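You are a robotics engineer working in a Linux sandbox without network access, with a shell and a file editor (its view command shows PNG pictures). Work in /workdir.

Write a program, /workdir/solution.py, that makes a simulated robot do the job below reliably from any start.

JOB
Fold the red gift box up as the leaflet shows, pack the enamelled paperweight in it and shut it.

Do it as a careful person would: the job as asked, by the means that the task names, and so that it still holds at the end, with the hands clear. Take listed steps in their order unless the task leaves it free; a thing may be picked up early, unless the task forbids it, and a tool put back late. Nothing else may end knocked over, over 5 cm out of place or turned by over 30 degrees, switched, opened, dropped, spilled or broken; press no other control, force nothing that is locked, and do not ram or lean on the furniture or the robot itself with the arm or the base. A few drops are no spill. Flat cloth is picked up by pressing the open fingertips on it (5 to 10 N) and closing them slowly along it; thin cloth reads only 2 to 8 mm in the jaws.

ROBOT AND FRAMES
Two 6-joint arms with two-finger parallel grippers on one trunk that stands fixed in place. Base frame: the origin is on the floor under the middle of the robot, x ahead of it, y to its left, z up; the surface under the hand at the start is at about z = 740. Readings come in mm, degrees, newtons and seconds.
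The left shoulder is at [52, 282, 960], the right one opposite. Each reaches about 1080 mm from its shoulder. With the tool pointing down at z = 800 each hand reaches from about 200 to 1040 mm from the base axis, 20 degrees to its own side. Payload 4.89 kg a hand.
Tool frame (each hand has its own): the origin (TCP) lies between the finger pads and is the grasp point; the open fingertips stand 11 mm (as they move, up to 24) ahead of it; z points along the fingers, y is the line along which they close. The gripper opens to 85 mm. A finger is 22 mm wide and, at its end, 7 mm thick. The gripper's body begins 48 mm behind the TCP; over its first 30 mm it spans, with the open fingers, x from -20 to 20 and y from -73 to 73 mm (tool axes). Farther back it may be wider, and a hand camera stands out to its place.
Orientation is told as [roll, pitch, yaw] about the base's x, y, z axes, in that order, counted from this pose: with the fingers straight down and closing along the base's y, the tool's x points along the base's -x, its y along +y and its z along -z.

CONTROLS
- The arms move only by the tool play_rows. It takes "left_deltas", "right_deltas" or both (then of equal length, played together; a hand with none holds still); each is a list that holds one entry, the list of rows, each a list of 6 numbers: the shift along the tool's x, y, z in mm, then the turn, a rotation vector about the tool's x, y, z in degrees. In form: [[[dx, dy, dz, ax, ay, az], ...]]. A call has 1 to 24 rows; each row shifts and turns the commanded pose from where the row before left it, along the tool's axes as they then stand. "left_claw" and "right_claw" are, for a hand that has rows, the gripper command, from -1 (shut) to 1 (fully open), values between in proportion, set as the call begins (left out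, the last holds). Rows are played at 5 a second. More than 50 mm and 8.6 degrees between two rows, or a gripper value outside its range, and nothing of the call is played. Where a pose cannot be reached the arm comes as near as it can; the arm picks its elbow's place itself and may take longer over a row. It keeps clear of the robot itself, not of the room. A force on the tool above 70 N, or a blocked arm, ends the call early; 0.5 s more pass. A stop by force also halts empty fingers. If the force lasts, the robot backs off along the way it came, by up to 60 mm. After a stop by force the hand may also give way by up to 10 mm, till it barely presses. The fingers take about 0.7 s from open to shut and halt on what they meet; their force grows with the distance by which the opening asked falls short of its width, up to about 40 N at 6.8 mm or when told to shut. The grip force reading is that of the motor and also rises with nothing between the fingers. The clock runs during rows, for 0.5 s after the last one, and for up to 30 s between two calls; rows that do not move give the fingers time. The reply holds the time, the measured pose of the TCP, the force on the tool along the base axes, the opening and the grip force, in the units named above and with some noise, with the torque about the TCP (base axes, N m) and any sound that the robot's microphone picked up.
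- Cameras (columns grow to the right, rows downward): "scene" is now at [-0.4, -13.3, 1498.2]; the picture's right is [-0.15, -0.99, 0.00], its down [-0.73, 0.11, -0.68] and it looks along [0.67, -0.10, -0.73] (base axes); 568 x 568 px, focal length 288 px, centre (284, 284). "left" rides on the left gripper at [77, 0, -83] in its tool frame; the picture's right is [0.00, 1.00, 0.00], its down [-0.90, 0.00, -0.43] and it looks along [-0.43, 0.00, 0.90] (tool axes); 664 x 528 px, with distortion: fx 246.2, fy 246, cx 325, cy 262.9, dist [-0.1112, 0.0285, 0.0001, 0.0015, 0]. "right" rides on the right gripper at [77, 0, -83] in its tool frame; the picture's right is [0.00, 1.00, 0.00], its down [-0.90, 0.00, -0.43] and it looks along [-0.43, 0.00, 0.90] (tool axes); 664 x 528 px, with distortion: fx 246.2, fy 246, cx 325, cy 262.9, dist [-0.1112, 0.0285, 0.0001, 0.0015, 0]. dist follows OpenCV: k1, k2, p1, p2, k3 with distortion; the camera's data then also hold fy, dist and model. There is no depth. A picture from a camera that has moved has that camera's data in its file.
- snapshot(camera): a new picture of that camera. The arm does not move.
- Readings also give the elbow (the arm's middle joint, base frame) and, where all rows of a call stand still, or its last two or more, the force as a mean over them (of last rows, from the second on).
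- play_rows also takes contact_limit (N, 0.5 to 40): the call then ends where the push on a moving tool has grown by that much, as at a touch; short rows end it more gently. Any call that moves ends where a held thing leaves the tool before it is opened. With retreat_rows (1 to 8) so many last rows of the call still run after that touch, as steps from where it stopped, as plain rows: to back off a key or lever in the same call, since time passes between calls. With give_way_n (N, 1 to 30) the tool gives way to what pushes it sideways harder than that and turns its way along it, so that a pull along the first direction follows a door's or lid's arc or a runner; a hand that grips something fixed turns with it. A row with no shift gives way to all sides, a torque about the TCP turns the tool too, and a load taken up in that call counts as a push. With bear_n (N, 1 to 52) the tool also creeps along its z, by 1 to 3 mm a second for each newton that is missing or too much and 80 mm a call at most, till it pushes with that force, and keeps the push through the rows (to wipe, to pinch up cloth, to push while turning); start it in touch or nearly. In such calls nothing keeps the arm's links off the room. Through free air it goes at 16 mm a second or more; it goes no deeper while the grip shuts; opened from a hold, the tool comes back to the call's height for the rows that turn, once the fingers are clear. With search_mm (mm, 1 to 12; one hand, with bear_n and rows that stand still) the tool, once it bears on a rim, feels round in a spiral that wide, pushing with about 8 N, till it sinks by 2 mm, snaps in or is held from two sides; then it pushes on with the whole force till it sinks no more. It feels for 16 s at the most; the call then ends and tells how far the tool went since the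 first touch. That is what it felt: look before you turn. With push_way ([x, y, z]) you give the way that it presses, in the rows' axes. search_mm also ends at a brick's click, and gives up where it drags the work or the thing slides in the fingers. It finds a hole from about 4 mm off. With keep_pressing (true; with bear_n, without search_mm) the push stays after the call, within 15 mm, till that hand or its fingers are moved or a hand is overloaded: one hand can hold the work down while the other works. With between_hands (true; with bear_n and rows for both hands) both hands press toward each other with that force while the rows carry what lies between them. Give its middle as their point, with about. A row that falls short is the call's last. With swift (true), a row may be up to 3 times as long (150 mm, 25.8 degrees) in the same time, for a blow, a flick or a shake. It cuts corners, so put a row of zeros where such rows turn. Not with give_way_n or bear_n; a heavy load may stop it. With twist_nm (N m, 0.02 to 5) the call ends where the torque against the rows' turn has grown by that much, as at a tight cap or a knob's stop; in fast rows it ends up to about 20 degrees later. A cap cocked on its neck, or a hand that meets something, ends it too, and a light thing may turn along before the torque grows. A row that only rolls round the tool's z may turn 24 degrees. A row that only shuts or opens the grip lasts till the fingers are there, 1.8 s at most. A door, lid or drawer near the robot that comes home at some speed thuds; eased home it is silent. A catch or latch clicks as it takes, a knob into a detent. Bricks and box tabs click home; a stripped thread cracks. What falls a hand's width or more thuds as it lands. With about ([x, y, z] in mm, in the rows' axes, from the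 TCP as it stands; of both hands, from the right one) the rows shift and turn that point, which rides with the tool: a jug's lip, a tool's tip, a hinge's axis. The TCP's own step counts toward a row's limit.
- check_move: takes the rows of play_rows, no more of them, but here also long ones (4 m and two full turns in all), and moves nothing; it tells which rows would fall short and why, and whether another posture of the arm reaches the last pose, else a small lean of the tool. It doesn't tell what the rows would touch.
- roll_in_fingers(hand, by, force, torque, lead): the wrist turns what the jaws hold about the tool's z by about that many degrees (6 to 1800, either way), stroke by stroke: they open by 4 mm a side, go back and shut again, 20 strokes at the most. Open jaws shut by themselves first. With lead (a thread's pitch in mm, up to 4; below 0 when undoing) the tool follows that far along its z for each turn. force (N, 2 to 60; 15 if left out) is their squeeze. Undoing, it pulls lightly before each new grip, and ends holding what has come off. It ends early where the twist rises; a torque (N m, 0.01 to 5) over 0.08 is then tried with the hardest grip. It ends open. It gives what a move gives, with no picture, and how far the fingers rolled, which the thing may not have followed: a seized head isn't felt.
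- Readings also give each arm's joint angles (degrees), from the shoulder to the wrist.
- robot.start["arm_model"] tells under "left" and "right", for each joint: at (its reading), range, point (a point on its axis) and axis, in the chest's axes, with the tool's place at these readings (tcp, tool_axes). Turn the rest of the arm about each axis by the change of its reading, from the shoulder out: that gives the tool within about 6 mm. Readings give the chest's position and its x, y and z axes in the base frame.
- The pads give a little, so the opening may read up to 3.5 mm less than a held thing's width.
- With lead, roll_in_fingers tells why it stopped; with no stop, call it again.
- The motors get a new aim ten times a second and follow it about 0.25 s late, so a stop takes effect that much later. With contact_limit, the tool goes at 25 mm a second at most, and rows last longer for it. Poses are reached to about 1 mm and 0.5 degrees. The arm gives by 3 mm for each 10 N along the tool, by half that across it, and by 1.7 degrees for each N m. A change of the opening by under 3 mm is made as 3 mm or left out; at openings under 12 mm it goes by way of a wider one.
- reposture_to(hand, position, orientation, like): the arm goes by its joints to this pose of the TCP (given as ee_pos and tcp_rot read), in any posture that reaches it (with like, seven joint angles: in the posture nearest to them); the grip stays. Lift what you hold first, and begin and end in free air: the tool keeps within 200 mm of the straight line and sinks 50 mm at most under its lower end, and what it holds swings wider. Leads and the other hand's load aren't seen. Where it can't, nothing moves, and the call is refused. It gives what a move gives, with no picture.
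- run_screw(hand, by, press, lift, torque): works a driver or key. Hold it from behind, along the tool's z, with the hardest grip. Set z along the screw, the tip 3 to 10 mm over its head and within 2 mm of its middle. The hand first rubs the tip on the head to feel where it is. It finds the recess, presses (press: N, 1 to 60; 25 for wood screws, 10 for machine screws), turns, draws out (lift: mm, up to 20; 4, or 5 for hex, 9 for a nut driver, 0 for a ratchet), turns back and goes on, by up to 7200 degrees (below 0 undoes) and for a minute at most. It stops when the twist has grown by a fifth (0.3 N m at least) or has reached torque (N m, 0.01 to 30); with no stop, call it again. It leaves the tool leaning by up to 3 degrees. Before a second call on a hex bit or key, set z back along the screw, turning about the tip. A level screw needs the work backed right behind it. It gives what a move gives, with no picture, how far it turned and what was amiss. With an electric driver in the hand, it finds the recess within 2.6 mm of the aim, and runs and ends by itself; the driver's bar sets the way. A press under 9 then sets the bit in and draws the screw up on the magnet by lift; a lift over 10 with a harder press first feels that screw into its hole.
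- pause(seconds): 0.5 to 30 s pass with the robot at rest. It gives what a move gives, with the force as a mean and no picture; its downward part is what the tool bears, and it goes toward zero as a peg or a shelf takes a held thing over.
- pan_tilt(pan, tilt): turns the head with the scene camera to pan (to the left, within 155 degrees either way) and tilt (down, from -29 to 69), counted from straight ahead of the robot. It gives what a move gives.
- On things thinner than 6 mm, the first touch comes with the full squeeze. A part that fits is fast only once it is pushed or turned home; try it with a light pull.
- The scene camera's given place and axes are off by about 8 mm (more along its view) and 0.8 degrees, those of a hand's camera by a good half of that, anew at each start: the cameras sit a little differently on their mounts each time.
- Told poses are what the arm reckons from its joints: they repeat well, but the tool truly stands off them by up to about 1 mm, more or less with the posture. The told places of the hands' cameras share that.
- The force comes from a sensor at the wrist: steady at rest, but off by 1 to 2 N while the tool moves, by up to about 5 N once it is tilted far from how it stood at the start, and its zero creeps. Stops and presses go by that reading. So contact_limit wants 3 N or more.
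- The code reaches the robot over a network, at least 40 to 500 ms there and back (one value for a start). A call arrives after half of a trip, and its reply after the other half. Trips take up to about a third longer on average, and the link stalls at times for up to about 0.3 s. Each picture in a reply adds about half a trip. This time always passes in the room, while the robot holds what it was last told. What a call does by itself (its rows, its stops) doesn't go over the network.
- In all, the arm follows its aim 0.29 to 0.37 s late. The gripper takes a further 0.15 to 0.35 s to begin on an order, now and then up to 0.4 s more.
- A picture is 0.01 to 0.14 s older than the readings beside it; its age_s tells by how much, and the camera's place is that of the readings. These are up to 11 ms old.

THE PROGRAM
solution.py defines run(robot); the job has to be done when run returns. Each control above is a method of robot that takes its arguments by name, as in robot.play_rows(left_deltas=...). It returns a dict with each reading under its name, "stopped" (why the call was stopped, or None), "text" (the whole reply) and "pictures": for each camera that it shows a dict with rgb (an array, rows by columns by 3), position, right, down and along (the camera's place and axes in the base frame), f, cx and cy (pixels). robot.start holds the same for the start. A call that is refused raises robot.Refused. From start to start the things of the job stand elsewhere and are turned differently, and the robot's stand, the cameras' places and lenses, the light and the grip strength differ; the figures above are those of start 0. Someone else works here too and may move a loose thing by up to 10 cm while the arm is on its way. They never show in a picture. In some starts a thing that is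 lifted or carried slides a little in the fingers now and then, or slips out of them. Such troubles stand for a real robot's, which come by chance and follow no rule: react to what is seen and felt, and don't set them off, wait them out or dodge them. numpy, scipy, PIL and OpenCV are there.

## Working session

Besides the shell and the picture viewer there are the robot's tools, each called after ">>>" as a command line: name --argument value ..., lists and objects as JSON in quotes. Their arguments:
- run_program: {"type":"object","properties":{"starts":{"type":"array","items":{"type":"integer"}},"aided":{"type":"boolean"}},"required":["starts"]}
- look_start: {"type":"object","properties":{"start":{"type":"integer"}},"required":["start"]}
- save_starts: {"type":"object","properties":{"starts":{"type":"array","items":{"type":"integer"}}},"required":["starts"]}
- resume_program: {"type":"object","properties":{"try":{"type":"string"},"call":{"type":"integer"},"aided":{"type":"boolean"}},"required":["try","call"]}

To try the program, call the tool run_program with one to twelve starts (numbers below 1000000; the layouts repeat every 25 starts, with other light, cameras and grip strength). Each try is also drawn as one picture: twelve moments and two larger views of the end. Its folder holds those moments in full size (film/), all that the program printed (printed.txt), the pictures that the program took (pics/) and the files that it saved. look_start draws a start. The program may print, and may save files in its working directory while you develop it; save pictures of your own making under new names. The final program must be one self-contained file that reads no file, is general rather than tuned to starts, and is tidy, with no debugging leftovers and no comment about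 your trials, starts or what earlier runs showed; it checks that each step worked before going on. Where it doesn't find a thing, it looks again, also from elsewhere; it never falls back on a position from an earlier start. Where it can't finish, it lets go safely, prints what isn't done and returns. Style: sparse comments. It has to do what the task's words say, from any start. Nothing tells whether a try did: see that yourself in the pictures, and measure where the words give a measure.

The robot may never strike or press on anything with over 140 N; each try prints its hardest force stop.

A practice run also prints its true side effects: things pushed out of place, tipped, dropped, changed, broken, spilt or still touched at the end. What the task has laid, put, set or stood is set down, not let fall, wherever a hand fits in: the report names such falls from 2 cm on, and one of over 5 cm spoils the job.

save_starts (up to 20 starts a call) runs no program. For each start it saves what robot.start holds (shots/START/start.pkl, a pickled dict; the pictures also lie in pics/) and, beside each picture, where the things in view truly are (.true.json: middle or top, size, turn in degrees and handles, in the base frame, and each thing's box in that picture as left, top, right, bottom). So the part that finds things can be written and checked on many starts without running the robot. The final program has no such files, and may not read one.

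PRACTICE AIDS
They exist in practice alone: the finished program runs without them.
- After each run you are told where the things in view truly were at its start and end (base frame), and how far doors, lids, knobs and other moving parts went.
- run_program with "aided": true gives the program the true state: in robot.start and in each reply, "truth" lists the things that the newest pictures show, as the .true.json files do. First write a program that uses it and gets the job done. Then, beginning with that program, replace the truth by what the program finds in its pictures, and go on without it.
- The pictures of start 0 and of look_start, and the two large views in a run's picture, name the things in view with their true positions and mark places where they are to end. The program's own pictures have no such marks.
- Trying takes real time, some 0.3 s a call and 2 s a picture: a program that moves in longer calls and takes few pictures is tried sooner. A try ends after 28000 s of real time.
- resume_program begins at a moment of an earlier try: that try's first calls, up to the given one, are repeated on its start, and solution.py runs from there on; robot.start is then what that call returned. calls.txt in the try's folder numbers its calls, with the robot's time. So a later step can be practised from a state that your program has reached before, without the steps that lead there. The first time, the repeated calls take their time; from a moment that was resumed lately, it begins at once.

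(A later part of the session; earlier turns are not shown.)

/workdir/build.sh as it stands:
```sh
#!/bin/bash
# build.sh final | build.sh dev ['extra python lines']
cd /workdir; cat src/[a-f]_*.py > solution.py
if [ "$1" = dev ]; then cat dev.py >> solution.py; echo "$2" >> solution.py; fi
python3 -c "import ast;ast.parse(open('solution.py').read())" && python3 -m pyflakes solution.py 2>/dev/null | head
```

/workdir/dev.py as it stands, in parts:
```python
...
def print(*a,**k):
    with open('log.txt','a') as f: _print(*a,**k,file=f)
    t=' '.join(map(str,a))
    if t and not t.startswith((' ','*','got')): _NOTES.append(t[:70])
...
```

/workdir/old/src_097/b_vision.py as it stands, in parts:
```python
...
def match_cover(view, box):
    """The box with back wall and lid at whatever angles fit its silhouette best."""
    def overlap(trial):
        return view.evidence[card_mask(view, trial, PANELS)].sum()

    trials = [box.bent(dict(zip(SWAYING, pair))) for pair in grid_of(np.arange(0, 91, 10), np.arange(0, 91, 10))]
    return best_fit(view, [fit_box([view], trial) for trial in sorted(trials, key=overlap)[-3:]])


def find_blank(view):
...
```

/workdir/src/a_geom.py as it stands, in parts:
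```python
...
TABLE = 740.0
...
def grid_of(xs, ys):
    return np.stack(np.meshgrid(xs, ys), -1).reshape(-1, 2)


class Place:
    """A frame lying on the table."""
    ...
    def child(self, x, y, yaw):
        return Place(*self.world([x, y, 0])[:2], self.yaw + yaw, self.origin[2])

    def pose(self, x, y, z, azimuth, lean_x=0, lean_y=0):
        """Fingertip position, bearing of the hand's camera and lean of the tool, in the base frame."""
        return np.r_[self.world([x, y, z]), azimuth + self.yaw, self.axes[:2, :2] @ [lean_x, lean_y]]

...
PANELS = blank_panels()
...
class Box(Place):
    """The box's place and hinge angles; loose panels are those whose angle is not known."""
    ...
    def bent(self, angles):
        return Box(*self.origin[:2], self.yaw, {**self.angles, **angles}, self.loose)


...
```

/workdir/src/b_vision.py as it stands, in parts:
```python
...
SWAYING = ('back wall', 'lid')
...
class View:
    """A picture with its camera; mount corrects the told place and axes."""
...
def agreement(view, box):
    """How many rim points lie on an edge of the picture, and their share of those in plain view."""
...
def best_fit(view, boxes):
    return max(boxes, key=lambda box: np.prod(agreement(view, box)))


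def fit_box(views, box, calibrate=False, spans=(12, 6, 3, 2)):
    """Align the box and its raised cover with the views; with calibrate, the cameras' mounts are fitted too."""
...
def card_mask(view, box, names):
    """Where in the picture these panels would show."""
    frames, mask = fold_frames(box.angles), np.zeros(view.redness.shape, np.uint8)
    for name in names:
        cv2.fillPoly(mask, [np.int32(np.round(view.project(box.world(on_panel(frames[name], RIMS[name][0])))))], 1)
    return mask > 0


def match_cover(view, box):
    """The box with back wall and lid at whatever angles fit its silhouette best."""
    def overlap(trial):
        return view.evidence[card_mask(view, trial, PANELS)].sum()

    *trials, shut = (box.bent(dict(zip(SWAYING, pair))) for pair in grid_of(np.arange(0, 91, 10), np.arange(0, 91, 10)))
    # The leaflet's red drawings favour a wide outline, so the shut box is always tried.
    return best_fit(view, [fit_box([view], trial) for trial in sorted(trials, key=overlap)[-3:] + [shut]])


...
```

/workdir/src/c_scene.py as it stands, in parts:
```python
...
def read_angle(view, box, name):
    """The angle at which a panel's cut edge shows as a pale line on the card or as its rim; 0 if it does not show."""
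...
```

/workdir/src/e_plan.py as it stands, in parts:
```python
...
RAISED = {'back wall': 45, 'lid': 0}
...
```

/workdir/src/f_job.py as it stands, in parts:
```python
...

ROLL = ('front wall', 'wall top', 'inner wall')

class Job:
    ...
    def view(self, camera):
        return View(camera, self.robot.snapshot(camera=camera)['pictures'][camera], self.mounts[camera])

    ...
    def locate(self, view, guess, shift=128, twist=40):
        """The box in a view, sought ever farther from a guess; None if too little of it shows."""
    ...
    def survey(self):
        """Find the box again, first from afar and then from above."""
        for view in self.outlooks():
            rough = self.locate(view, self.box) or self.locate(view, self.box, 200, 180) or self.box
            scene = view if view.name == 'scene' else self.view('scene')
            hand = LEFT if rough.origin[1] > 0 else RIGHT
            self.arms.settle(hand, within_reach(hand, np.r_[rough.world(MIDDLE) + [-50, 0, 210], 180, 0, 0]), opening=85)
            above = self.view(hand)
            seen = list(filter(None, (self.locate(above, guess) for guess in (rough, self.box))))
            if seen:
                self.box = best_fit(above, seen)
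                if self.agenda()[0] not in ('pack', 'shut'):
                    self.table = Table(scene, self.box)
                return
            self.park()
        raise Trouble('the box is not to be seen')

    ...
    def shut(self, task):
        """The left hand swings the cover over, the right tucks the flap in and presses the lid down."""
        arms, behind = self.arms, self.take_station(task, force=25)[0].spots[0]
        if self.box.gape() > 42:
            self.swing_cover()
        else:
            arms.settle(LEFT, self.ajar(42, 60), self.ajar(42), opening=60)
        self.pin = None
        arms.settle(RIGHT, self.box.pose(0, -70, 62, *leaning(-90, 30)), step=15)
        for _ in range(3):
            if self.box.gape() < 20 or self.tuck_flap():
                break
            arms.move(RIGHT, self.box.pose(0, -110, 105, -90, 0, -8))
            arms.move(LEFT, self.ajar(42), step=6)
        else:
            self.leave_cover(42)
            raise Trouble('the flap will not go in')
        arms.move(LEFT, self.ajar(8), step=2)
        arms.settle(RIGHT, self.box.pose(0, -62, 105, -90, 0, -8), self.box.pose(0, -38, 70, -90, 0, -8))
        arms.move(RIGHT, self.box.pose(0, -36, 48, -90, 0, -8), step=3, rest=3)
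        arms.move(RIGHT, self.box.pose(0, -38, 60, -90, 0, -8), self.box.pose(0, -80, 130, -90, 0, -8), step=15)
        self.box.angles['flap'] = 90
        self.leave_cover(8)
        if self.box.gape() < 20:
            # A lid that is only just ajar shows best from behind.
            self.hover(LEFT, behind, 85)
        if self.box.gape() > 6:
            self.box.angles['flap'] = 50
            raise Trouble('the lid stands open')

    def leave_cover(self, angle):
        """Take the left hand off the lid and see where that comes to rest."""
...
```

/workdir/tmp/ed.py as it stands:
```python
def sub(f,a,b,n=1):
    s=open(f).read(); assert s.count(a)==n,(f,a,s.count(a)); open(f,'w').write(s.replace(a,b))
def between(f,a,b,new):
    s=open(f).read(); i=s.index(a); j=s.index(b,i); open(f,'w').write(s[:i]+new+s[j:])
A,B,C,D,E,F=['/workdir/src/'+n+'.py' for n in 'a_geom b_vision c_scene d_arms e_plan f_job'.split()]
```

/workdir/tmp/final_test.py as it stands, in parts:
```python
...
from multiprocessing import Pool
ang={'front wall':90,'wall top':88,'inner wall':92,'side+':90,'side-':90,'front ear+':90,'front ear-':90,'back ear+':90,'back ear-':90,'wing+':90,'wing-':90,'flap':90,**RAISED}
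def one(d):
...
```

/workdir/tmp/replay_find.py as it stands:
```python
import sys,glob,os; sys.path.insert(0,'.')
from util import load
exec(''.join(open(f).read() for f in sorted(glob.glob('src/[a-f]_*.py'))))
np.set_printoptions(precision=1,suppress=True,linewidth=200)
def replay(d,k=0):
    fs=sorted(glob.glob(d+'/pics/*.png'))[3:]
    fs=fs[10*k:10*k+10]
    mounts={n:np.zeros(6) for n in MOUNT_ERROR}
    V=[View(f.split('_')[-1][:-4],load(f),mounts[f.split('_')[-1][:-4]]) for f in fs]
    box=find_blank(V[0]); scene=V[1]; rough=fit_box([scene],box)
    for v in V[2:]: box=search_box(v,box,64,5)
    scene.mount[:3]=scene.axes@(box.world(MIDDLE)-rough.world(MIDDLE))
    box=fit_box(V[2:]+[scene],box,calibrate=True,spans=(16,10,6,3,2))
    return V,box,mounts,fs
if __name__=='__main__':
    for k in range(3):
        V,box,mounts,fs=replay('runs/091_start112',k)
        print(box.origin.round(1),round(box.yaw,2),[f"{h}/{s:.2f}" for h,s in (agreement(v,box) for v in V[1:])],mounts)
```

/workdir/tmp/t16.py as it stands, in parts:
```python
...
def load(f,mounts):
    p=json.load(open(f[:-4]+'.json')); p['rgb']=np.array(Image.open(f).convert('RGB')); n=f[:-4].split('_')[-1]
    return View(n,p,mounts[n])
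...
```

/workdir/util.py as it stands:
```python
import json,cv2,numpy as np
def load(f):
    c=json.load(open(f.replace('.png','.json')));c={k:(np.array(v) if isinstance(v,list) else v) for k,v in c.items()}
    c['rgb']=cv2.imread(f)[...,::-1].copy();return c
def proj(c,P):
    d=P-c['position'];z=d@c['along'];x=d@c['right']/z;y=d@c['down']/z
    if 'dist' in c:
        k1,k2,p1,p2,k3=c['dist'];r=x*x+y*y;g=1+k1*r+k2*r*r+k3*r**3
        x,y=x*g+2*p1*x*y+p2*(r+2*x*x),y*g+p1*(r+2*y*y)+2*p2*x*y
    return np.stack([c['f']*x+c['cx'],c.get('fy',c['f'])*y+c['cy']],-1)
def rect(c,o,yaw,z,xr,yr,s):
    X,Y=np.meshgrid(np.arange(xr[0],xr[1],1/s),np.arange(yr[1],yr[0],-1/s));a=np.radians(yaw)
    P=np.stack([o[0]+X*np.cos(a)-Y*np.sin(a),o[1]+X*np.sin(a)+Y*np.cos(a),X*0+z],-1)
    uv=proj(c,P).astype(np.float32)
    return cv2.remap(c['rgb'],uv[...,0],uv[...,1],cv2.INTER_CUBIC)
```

View /workdir/tmp/a.png

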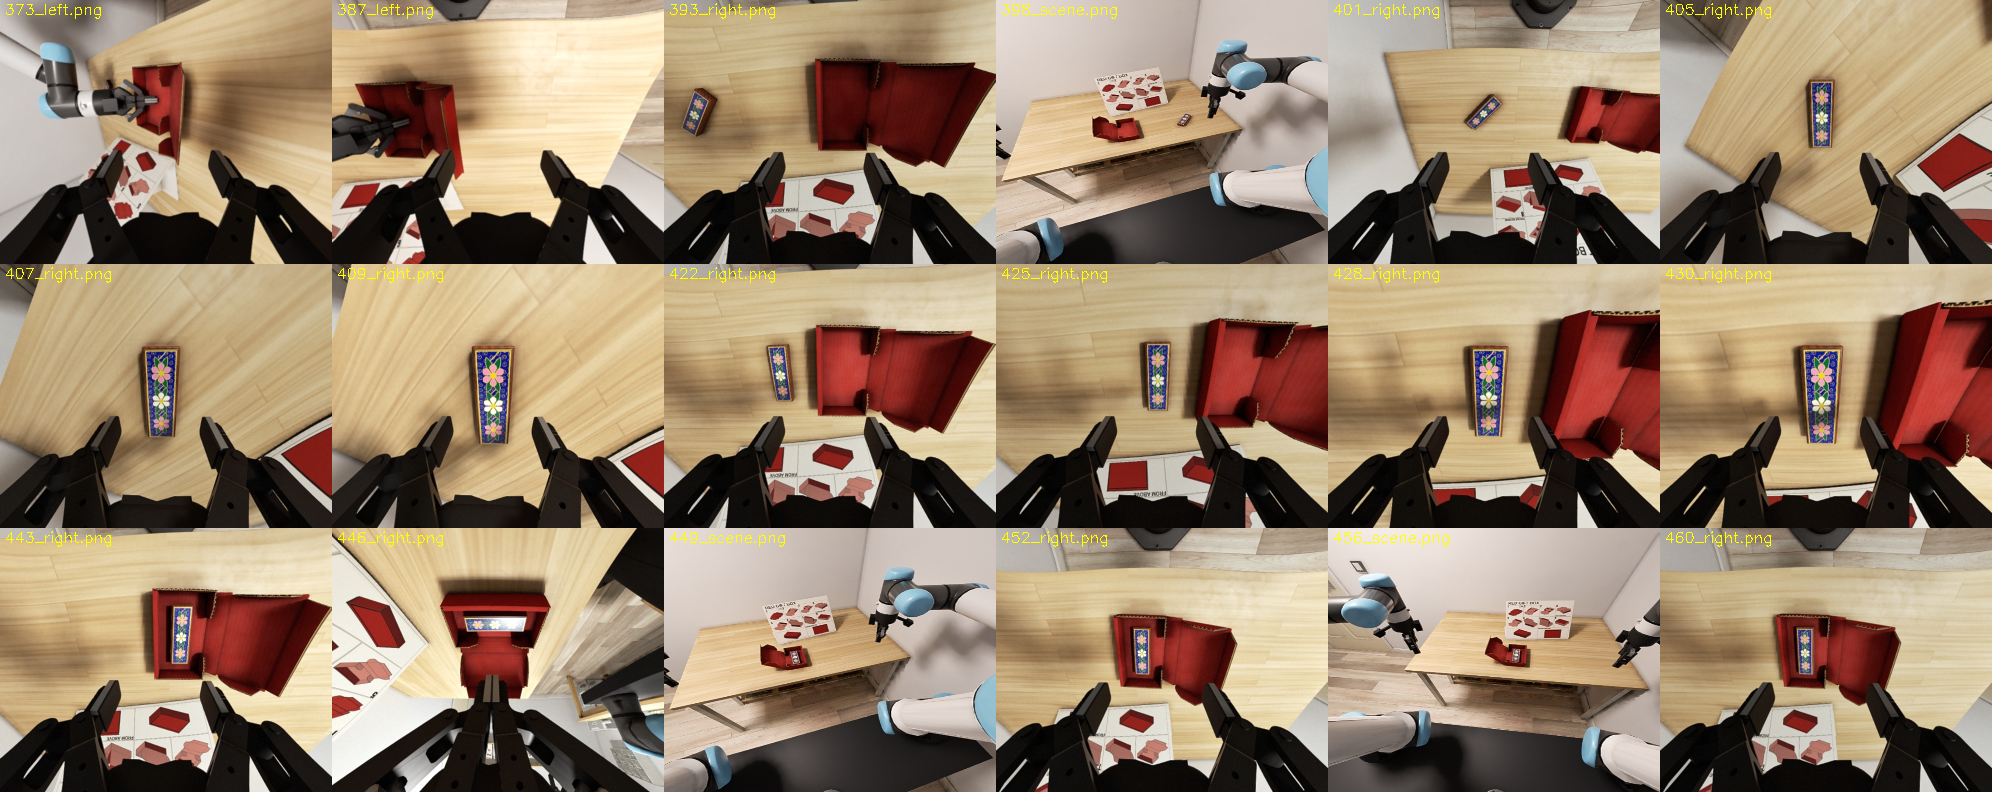

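```bash
cd /workdir && cat > tmp/c3.py <<'E'
import sys,pickle; sys.path.insert(0,'tmp')
from replay_find import *
ang={'front wall':90,'wall top':88,'inner wall':92,'side+':90,'side-':90,'front ear+':90,'front ear-':90,'back ear+':90,'back ear-':90,'wing+':90,'wing-':90,'flap':57,**RAISED}
def box_from(pic,spot,ang):
    y=np.array(pic['right']); yaw=np.degrees(np.arctan2(y[1],y[0]))-90
    o=Place(*pic['position'][:2],yaw,TABLE).child(77,0,0).child(-spot[0],-spot[1],0)
    return Box(*o.origin[:2],yaw,ang)
def show(v,b): return f"({b.angles['back wall']:.0f},{b.angles['lid']:.0f}) {agreement(v,b)[0]}/{agreement(v,b)[1]:.2f} ov{v.evidence[card_mask(v,b,PANELS)].sum():.0f}"
if __name__=='__main__':
  for s,p in ((172,'387_left'),(176,'388_left'),(192,'423_left')):
    d=f'runs/103_start{s}'
    V,box,mounts,fs=replay(d); pickle.dump(mounts,open(f'tmp/m{s}.pkl','wb'))
    pic=load(f'{d}/pics/{p}.png'); v=View('left',pic,mounts['left'])
    b=box_from(pic,(-30,235),ang)
    ov=lambda t: v.evidence[card_mask(v,t,PANELS)].sum()
    *trials,shut=[b.bent(dict(zip(SWAYING,p))) for p in grid_of(np.arange(0,91,10),np.arange(0,91,10))]
    print(s,'top3',[show(v,fit_box([v],t)) for t in sorted(trials,key=ov)[-3:]],'| shut',show(v,fit_box([v],shut)),'| raised',show(v,fit_box([v],b)))
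E
python3 tmp/c3.py
```

```text
172 top3 ['(1,51) 81/0.69 ov19027', '(28,18) 94/0.78 ov18963', '(11,40) 82/0.69 ov19024'] | shut (96,82) 83/0.71 ov12210 | raised (40,2) 103/0.85 ov18946
176 top3 ['(12,41) 87/0.73 ov18350', '(36,9) 99/0.88 ov18323', '(25,23) 92/0.82 ov18354'] | shut (96,82) 80/0.71 ov12286 | raised (41,2) 102/0.89 ov18304
192 top3 ['(-1,58) 83/0.83 ov19181', '(27,23) 89/0.91 ov19496', '(37,10) 100/0.95 ov19572'] | shut (95,83) 75/0.71 ov12613 | raised (43,1) 101/0.95 ov19618
```

```bash
cd /workdir && cat > tmp/c4.py <<'E'
import sys,pickle; sys.path.insert(0,'tmp')
from c3 import *
for s,p in ((172,'387_left'),(176,'388_left'),(192,'423_left')):
    d=f'runs/103_start{s}'
    mounts=pickle.load(open(f'tmp/m{s}.pkl','rb'))
    pic=load(f'{d}/pics/{p}.png'); v=View('left',pic,mounts['left'])
    b=box_from(pic,(-30,235),ang); b.loose={'flap'}
    ov=lambda t: v.evidence[card_mask(v,t,PANELS)].sum()
    *trials,shut=[b.bent(dict(zip(SWAYING,p))) for p in grid_of(np.arange(0,91,10),np.arange(0,91,10))]
    print(s,'top3',[show(v,fit_box([v],t)) for t in sorted(trials,key=ov)[-3:]],'| shut',show(v,fit_box([v],shut)),'| raised',show(v,fit_box([v],b)))
E
python3 tmp/c4.py
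```

```text
172 top3 ['(1,51) 55/0.66 ov18884', '(19,28) 57/0.68 ov18909', '(10,39) 56/0.67 ov18883'] | shut (96,82) 83/0.71 ov12210 | raised (40,3) 70/0.82 ov18351
176 top3 ['(11,40) 61/0.73 ov18187', '(29,17) 61/0.78 ov18238', '(21,28) 61/0.73 ov18223'] | shut (96,82) 80/0.71 ov12286 | raised (41,1) 65/0.81 ov18106
192 top3 ['(-2,58) 55/0.82 ov18884', '(21,30) 56/0.84 ov19209', '(31,16) 60/0.90 ov19331'] | shut (95,83) 75/0.71 ov12613 | raised (44,-1) 65/0.97 ov19373
```

```bash
cd /workdir && python3 - <<'E'
import sys; sys.path.insert(0,'tmp')
from ed import *
sub(B,'''    *trials, shut = (box.bent(dict(zip(SWAYING, pair))) for pair in grid_of(np.arange(0, 91, 10), np.arange(0, 91, 10)))
    # The leaflet's red drawings favour a wide outline, so the shut box is always tried.
    return best_fit(view, [fit_box([view], trial) for trial in sorted(trials, key=overlap)[-3:] + [shut]])
''','''    trials = [box.bent(dict(zip(SWAYING, pair))) for pair in grid_of(np.arange(0, 91, 10), np.arange(0, 91, 10))]
    # The leaflet's red drawings can mislead the overlap, so the expected angles are tried as well.
    return best_fit(view, [fit_box([view], trial) for trial in sorted(trials, key=overlap)[-3:] + [box]])
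''')
sub(F,'''        self.box.angles['flap'] = 90
        self.leave_cover(8)
''','''        self.box.angles.update(dict.fromkeys(('back wall', 'lid', 'flap'), 90))
        self.leave_cover(8)
''')
sub(F,'''            seen = list(filter(None, (self.locate(above, guess) for guess in (rough, self.box))))
''','''            guesses = [rough, self.box] + ([match_cover(above, self.box)] if 'lid' in self.box.angles else [])
            seen = list(filter(None, (self.locate(above, guess) for guess in guesses)))
''')
E
cat > tmp/cover_all.py <<'E'
import sys,pickle,json; sys.path.insert(0,'tmp')
from c3 import *
from multiprocessing import Pool
def old(view, box):
    ov=lambda t: view.evidence[card_mask(view,t,PANELS)].sum()
    trials=[box.bent(dict(zip(SWAYING,p))) for p in grid_of(np.arange(0,91,10),np.arange(0,91,10))]
    return best_fit(view,[fit_box([view],t) for t in sorted(trials,key=ov)[-3:]])
def mounts_of(d):
    f='tmp/mounts_'+os.path.basename(d)+'.pkl'
    if not os.path.exists(f): pickle.dump(replay(d)[2],open(f,'wb'))
    return pickle.load(open(f,'rb'))
def upright(d,cam):
    out=[]
    for j in sorted(glob.glob(f'{d}/pics/*_{cam}.json')):
        c=json.load(open(j))
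        if abs(c['position'][2]-1027)<4 and abs(c['along'][2]+0.9)<0.02 and abs(c['right'][2])<0.03 and c['right'][1]>0.8 and int(os.path.basename(j)[:3])>200: out.append(j[:-5]+'.png')
    return out
r=lambda x:tuple(round(x.angles[h]) for h in SWAYING)
def one(d):
    m=mounts_of(d); L=upright(d,'left'); res=[]
    flat={**ang,'wing+':0,'wing-':0,'flap':0}
    for tag,p,a,loose in (('back',L[0],flat,set()),('flap',L[1] if len(L)>1 else None,ang,{'flap'})):
        if not p: continue
        pic=load(p); v=View('left',pic,m['left']); b=box_from(pic,(-30,235),a); b.loose=loose
        o,n=old(v,b),match_cover(v,b)
        res.append((tag,os.path.basename(p)[:3],r(o),r(n),round(read_angle(v,n,'flap'))))
    return os.path.basename(d),res
if __name__=='__main__':
    ds=sorted(glob.glob('runs/09[678]_start*')+glob.glob('runs/103_*'))
    with Pool(2) as P:
        for d,res in P.map(one,ds,1): print(d,*res)
E
time python3 tmp/cover_all.py
```

```text
096_start134 ('back', '315', (44, 1), (44, 1), 2) ('flap', '395', (40, 1), (41, 0), 63)
096_start135 ('back', '314', (40, 1), (40, 1), 2) ('flap', '395', (37, 4), (37, 4), 58)
096_start136 ('back', '303', (44, 1), (44, 1), 2) ('flap', '385', (32, 14), (41, 1), 62)
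096_start137 ('back', '294', (42, 1), (42, 1), 2) ('flap', '408', (21, 26), (21, 26), 56)
096_start138 ('back', '308', (42, 2), (42, 2), 2) ('flap', '389', (37, 3), (37, 3), 63)
096_start139 ('back', '323', (43, 2), (43, 2), 2) ('flap', '404', (40, 0), (40, 0), 63)
096_start140 ('back', '311', (44, 1), (44, 1), 2) ('flap', '391', (40, 0), (40, 0), 64)
096_start141 ('back', '327', (42, 1), (43, 1), 2) ('flap', '407', (41, 0), (41, 0), 63)
096_start142 ('back', '326', (43, 1), (43, 1), 2) ('flap', '421', (40, 1), (40, 1), 63)
096_start143 ('back', '310', (42, 0), (42, 0), 2) ('flap', '392', (39, 1), (39, 1), 64)
096_start144 ('back', '311', (43, 2), (43, 2), 2) ('flap', '392', (40, 3), (40, 3), 62)
096_start145 ('back', '318', (43, 1), (43, 1), 2) ('flap', '400', (40, 2), (40, 2), 62)
097_start146 ('back', '324', (43, 2), (43, 2), 2) ('flap', '404', (32, 13), (41, 1), 62)
097_start147 ('back', '309', (43, 1), (44, 0), 2) ('flap', '390', (30, 15), (43, -2), 63)
097_start148 ('back', '336', (44, 1), (44, 1), 2) ('flap', '418', (30, 16), (42, -1), 63)
097_start149 ('back', '306', (45, 1), (45, 1), 2) ('flap', '389', (41, 2), (42, 1), 60)
097_start150 ('back', '327', (38, 0), (38, 0), 2) ('flap', '409', (32, 5), (32, 5), 60)
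097_start151 ('back', '311', (43, 1), (43, 1), 2) ('flap', '393', (41, 0), (41, 0), 64)
097_start152 ('back', '316', (43, 1), (43, 1), 2) ('flap', '395', (41, 0), (41, 0), 63)
097_start153 ('back', '318', (42, 0), (42, 0), 2) ('flap', '399', (38, 2), (38, 2), 63)
097_start154 ('back', '302', (42, 2), (42, 2), 2) ('flap', '383', (31, 13), (40, 1), 62)
097_start155 ('back', '311', (42, 1), (42, 1), 2) ('flap', '391', (30, 16), (42, -1), 63)
097_start156 ('back', '310', (43, 1), (43, 1), 2) ('flap', '390', (39, 0), (39, 0), 64)
097_start157 ('back', '324', (43, 1), (43, 1), 2) ('flap', '406', (32, 15), (42, 1), 62)
098_start158 ('back', '334', (44, 1), (44, 1), 2) ('flap', '413', (33, 14), (42, 1), 60)
098_start159 ('back', '317', (44, 1), (44, 1), 2) ('flap', '396', (33, 18), (43, 3), 58)
098_start160 ('back', '312', (42, 1), (43, 0), 2) ('flap', '394', (34, 11), (41, 1), 62)
098_start161 ('back', '299', (44, 2), (44, 1), 2) ('flap', '381', (40, 3), (40, 3), 62)
098_start162 ('back', '295', (42, 2), (42, 2), 2) ('flap', '405', (41, 0), (41, -1), 63)
098_start163 ('back', '308', (43, 2), (43, 2), 2) ('flap', '387', (30, 16), (40, 2), 62)
098_start164 ('back', '340', (44, 1), (44, 1), 2) ('flap', '419', (31, 14), (40, 2), 63)
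098_start165 ('back', '311', (44, 1), (44, 1), 2) ('flap', '392', (40, 0), (41, -1), 62)
098_start166 ('back', '329', (42, 0), (42, 0), 2) ('flap', '410', (39, 0), (40, -1), 62)
098_start167 ('back', '324', (44, 1), (44, 1), 2) ('flap', '419', (37, 4), (39, 5), 51)
098_start168 ('back', '317', (44, 1), (44, 1), 2) ('flap', '398', (32, 14), (32, 14), 58)
098_start169 ('back', '318', (43, 1), (43, 1), 2) ('flap', '398', (31, 15), (43, -1), 63)
103_start170 ('back', '320', (44, 1), (44, 1), 2) ('flap', '399', (43, -1), (43, -1), 62)
103_start171 ('back', '328', (42, 2), (43, 1), 2) ('flap', '409', (36, 2), (36, 2), 63)
103_start172 ('back', '307', (44, 1), (44, 1), 2) ('flap', '387', (19, 28), (40, 3), 51)
103_start173 ('back', '319', (43, 1), (43, 1), 2) ('flap', '400', (30, 15), (42, -1), 63)
103_start174 ('back', '309', (44, 2), (44, 2), 2) ('flap', '388', (32, 16), (42, 2), 62)
103_start175 ('back', '312', (42, 2), (42, 1), 2) ('flap', '394', (38, 2), (38, 2), 63)
103_start176 ('back', '306', (43, 2), (43, 2), 2) ('flap', '388', (29, 17), (41, 1), 64)
103_start186 ('back', '300', (44, 0), (44, 0), 2) ('flap', '382', (27, 20), (41, 0), 64)
103_start187 ('back', '292', (42, 0), (42, 0), 2) ('flap', '406', (41, 1), (41, 1), 63)
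103_start192 ('back', '329', (44, 0), (45, -1), 2) ('flap', '423', (31, 16), (44, -1), 63)
103_start193 ('back', '319', (44, 1), (44, 1), 2) ('flap', '400', (31, 15), (40, 2), 63)
103_start212 ('back', '290', (43, 2), (44, 1), 2) ('flap', '402', (38, 2), (38, 2), 63)
real	3m5.501s
user	5m46.522s
sys	0m15.770s
```

```bash
cd /workdir && cat > tmp/c5.py <<'E'
import sys,pickle,json; sys.path.insert(0,'tmp')
from cover_all import *
J=Job.__new__(Job)
def survey(d,sc,ab,box):
    m=mounts_of(d); cam=ab.split('_')[1]
    view=View('scene',load(f'{d}/pics/{sc}.png'),m['scene']); above=View(cam,load(f'{d}/pics/{ab}.png'),m[cam])
    rough=J.locate(view,box) or J.locate(view,box,200,180) or box
    guesses=[rough,box,match_cover(above,box)]
    seen=[J.locate(above,g) for g in guesses]
    print(d,ab,[s and (round(s.yaw),show(above,s)) for s in seen],end=' -> ')
    seen=list(filter(None,seen)); b=seen and best_fit(above,seen); print(b and (b.origin[:2].round(),round(b.yaw),r(b)))
wrong={**ang,'back wall':96,'lid':82}
for sc,ab in (('449_scene','452_right'),('456_scene','460_right'),('476_scene','479_right')):
    survey('runs/103_start172',sc,ab,Box(683,6,1,wrong))
survey('runs/103_start176','396_scene','399_left',Box(682,52,4,wrong,{'flap'}))
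survey('runs/103_start192','431_scene','433_left',Box(472,341,2,wrong,{'flap'}))
survey('runs/098_start162','500_scene','503_left',Box(465,14.5,-12,{**ang,'back wall':85,'lid':60,'flap':50}))
for f in sorted(glob.glob('runs/099*/look_*.pkl')+glob.glob('runs/10[012]*/look_*.pkl')):
    k=pickle.load(open(f,'rb'))
    if 'back wall' not in k['loose'] or k['tag']!='shut': continue
    d=os.path.dirname(f); pic=[p[:-5]+'.png' for p in sorted(glob.glob(d+f"/pics/*_{k['camera']}.json")) if np.allclose(json.load(open(p))['position'],k['position'],atol=.02)][-1]
    v=View(k['camera'],load(pic),k['mounts'][k['camera']])
    b=Box(*k['box'],{**k['angles'],'back wall':90,'lid':90,'flap':90},k['loose']-{'back wall'})
    print(f,'true',[round(k['truth'][h]['now']) for h in SWAYING],'shut seed',show(v,fit_box([v],b)),'chosen',show(v,match_cover(v,b)))
E
python3 tmp/c5.py
```

```text
runs/103_start172 452_right [None, None, (-2, '(36,5) 184/0.94 ov23335')] -> (array([688., -30.]), -2, (36, 5))
runs/103_start172 460_right [(178, '(99,78) 127/0.76 ov7571'), None, (-2, '(27,21) 159/0.81 ov23129')] -> (array([689., -29.]), -2, (27, 21))
runs/103_start172 479_right [None, None, (-2, '(36,6) 185/0.93 ov23829')] -> (array([688., -29.]), -2, (36, 6))
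runs/103_start176 399_left [None, None, (4, '(38,7) 121/0.95 ov27945')] -> (array([683.,  51.]), 4, (38, 7))
runs/103_start192 433_left [None, None, (2, '(42,4) 125/0.98 ov29675')] -> (array([473., 340.]), 2, (42, 4))
runs/098_start162 503_left [(-12, '(86,96) 120/0.98 ov12109'), None, None] -> (array([466.,  15.]), -12, (86, 96))
runs/099_start162/look_465.pkl true [49, 21] shut seed (87,90) 102/0.67 ov7814 chosen (54,10) 159/0.92 ov19990
runs/099_start162/look_510.pkl true [86, 82] shut seed (84,89) 119/0.84 ov14407 chosen (84,89) 119/0.84 ov14407
runs/099_start162/look_551.pkl true [87, 96] shut seed (86,91) 140/0.93 ov13994 chosen (86,91) 140/0.93 ov13994
runs/100_start162/look_030.pkl true [49, 22] shut seed (96,81) 99/0.75 ov7367 chosen (53,13) 155/0.93 ov19732
runs/100_start162/look_081.pkl true [86, 83] shut seed (85,83) 117/0.86 ov14556 chosen (85,83) 117/0.86 ov14556
runs/100_start162/look_128.pkl true [87, 96] shut seed (86,92) 132/0.93 ov13957 chosen (86,92) 132/0.93 ov13957
runs/101_start162/look_037.pkl true [51, 46] shut seed (96,82) 107/0.79 ov6889 chosen (53,42) 156/0.89 ov14215
runs/101_start162/look_091.pkl true [87, 92] shut seed (85,91) 131/0.92 ov14197 chosen (85,91) 131/0.92 ov14197
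runs/102_start162/look_030.pkl true [49, 20] shut seed (96,81) 98/0.77 ov7354 chosen (53,10) 144/0.89 ov19924
runs/102_start162/look_075.pkl true [86, 82] shut seed (84,89) 117/0.84 ov14407 chosen (84,89) 117/0.84 ov14407
runs/102_start162/look_121.pkl true [87, 92] shut seed (85,90) 133/0.92 ov13863 chosen (85,90) 133/0.92 ov13863
```

```bash
cd /workdir && ./build.sh final && cp -r src old/src_104 && grep -c "truth\|pickle" solution.py; diff -r old/src_097 src
```

```text
0
diff -r old/src_097/a_geom.py src/a_geom.py
157a158,161
>     def gape(self):
>         """By how many degrees the lid stands open."""
>         return 180 - self.angles['back wall'] - self.angles['lid']
> 
diff -r old/src_097/b_vision.py src/b_vision.py
173c173,174
<     return best_fit(view, [fit_box([view], trial) for trial in sorted(trials, key=overlap)[-3:]])
---
>     # The leaflet's red drawings can mislead the overlap, so the expected angles are tried as well.
>     return best_fit(view, [fit_box([view], trial) for trial in sorted(trials, key=overlap)[-3:] + [box]])
diff -r old/src_097/f_job.py src/f_job.py
91c91,92
<             seen = list(filter(None, (self.locate(above, guess) for guess in (rough, self.box))))
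---
>             guesses = [rough, self.box] + ([match_cover(above, self.box)] if 'lid' in self.box.angles else [])
>             seen = list(filter(None, (self.locate(above, guess) for guess in guesses)))
676c677
<     def ajar(self, angle):
---
>     def ajar(self, angle, back=0):
678c679
<         return self.cover_finger(6.5, 41 + 50 * s / c + (1.35 + 3.5 * abs(cs(angle - 35)[1])) / c)
---
>         return self.cover_finger(6.5 + back, 41 + back + 50 * s / c + (1.35 + 3.5 * abs(cs(angle - 35)[1])) / c)
712,714c713,717
<         arms = self.arms
<         self.take_station(task, force=25)
<         self.swing_cover()
---
>         arms, behind = self.arms, self.take_station(task, force=25)[0].spots[0]
>         if self.box.gape() > 42:
>             self.swing_cover()
>         else:
>             arms.settle(LEFT, self.ajar(42, 60), self.ajar(42), opening=60)
718c721
<             if self.box.angles['back wall'] + self.box.angles['lid'] > 160 or self.tuck_flap():
---
>             if self.box.gape() < 20 or self.tuck_flap():
729c732
<         self.box.angles['flap'] = 90
---
>         self.box.angles.update(dict.fromkeys(('back wall', 'lid', 'flap'), 90))
731c734,737
<         if self.box.angles['back wall'] + self.box.angles['lid'] < 174:
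---
>         if self.box.gape() < 20:
>             # A lid that is only just ajar shows best from behind.
>             self.hover(LEFT, behind, 85)
>         if self.box.gape() > 6:
737,738c743,744
<         for y, z, step in ((8, 8, 5), (120, 110, 20)):
<             self.arms.move(LEFT, self.ajar(angle) + np.r_[self.box.axes @ [0, y, z], 0, 0, 0], step=step)
---
>         self.arms.move(LEFT, self.ajar(angle, 8), step=5)
>         self.arms.move(LEFT, self.ajar(angle, 115), step=20)
```

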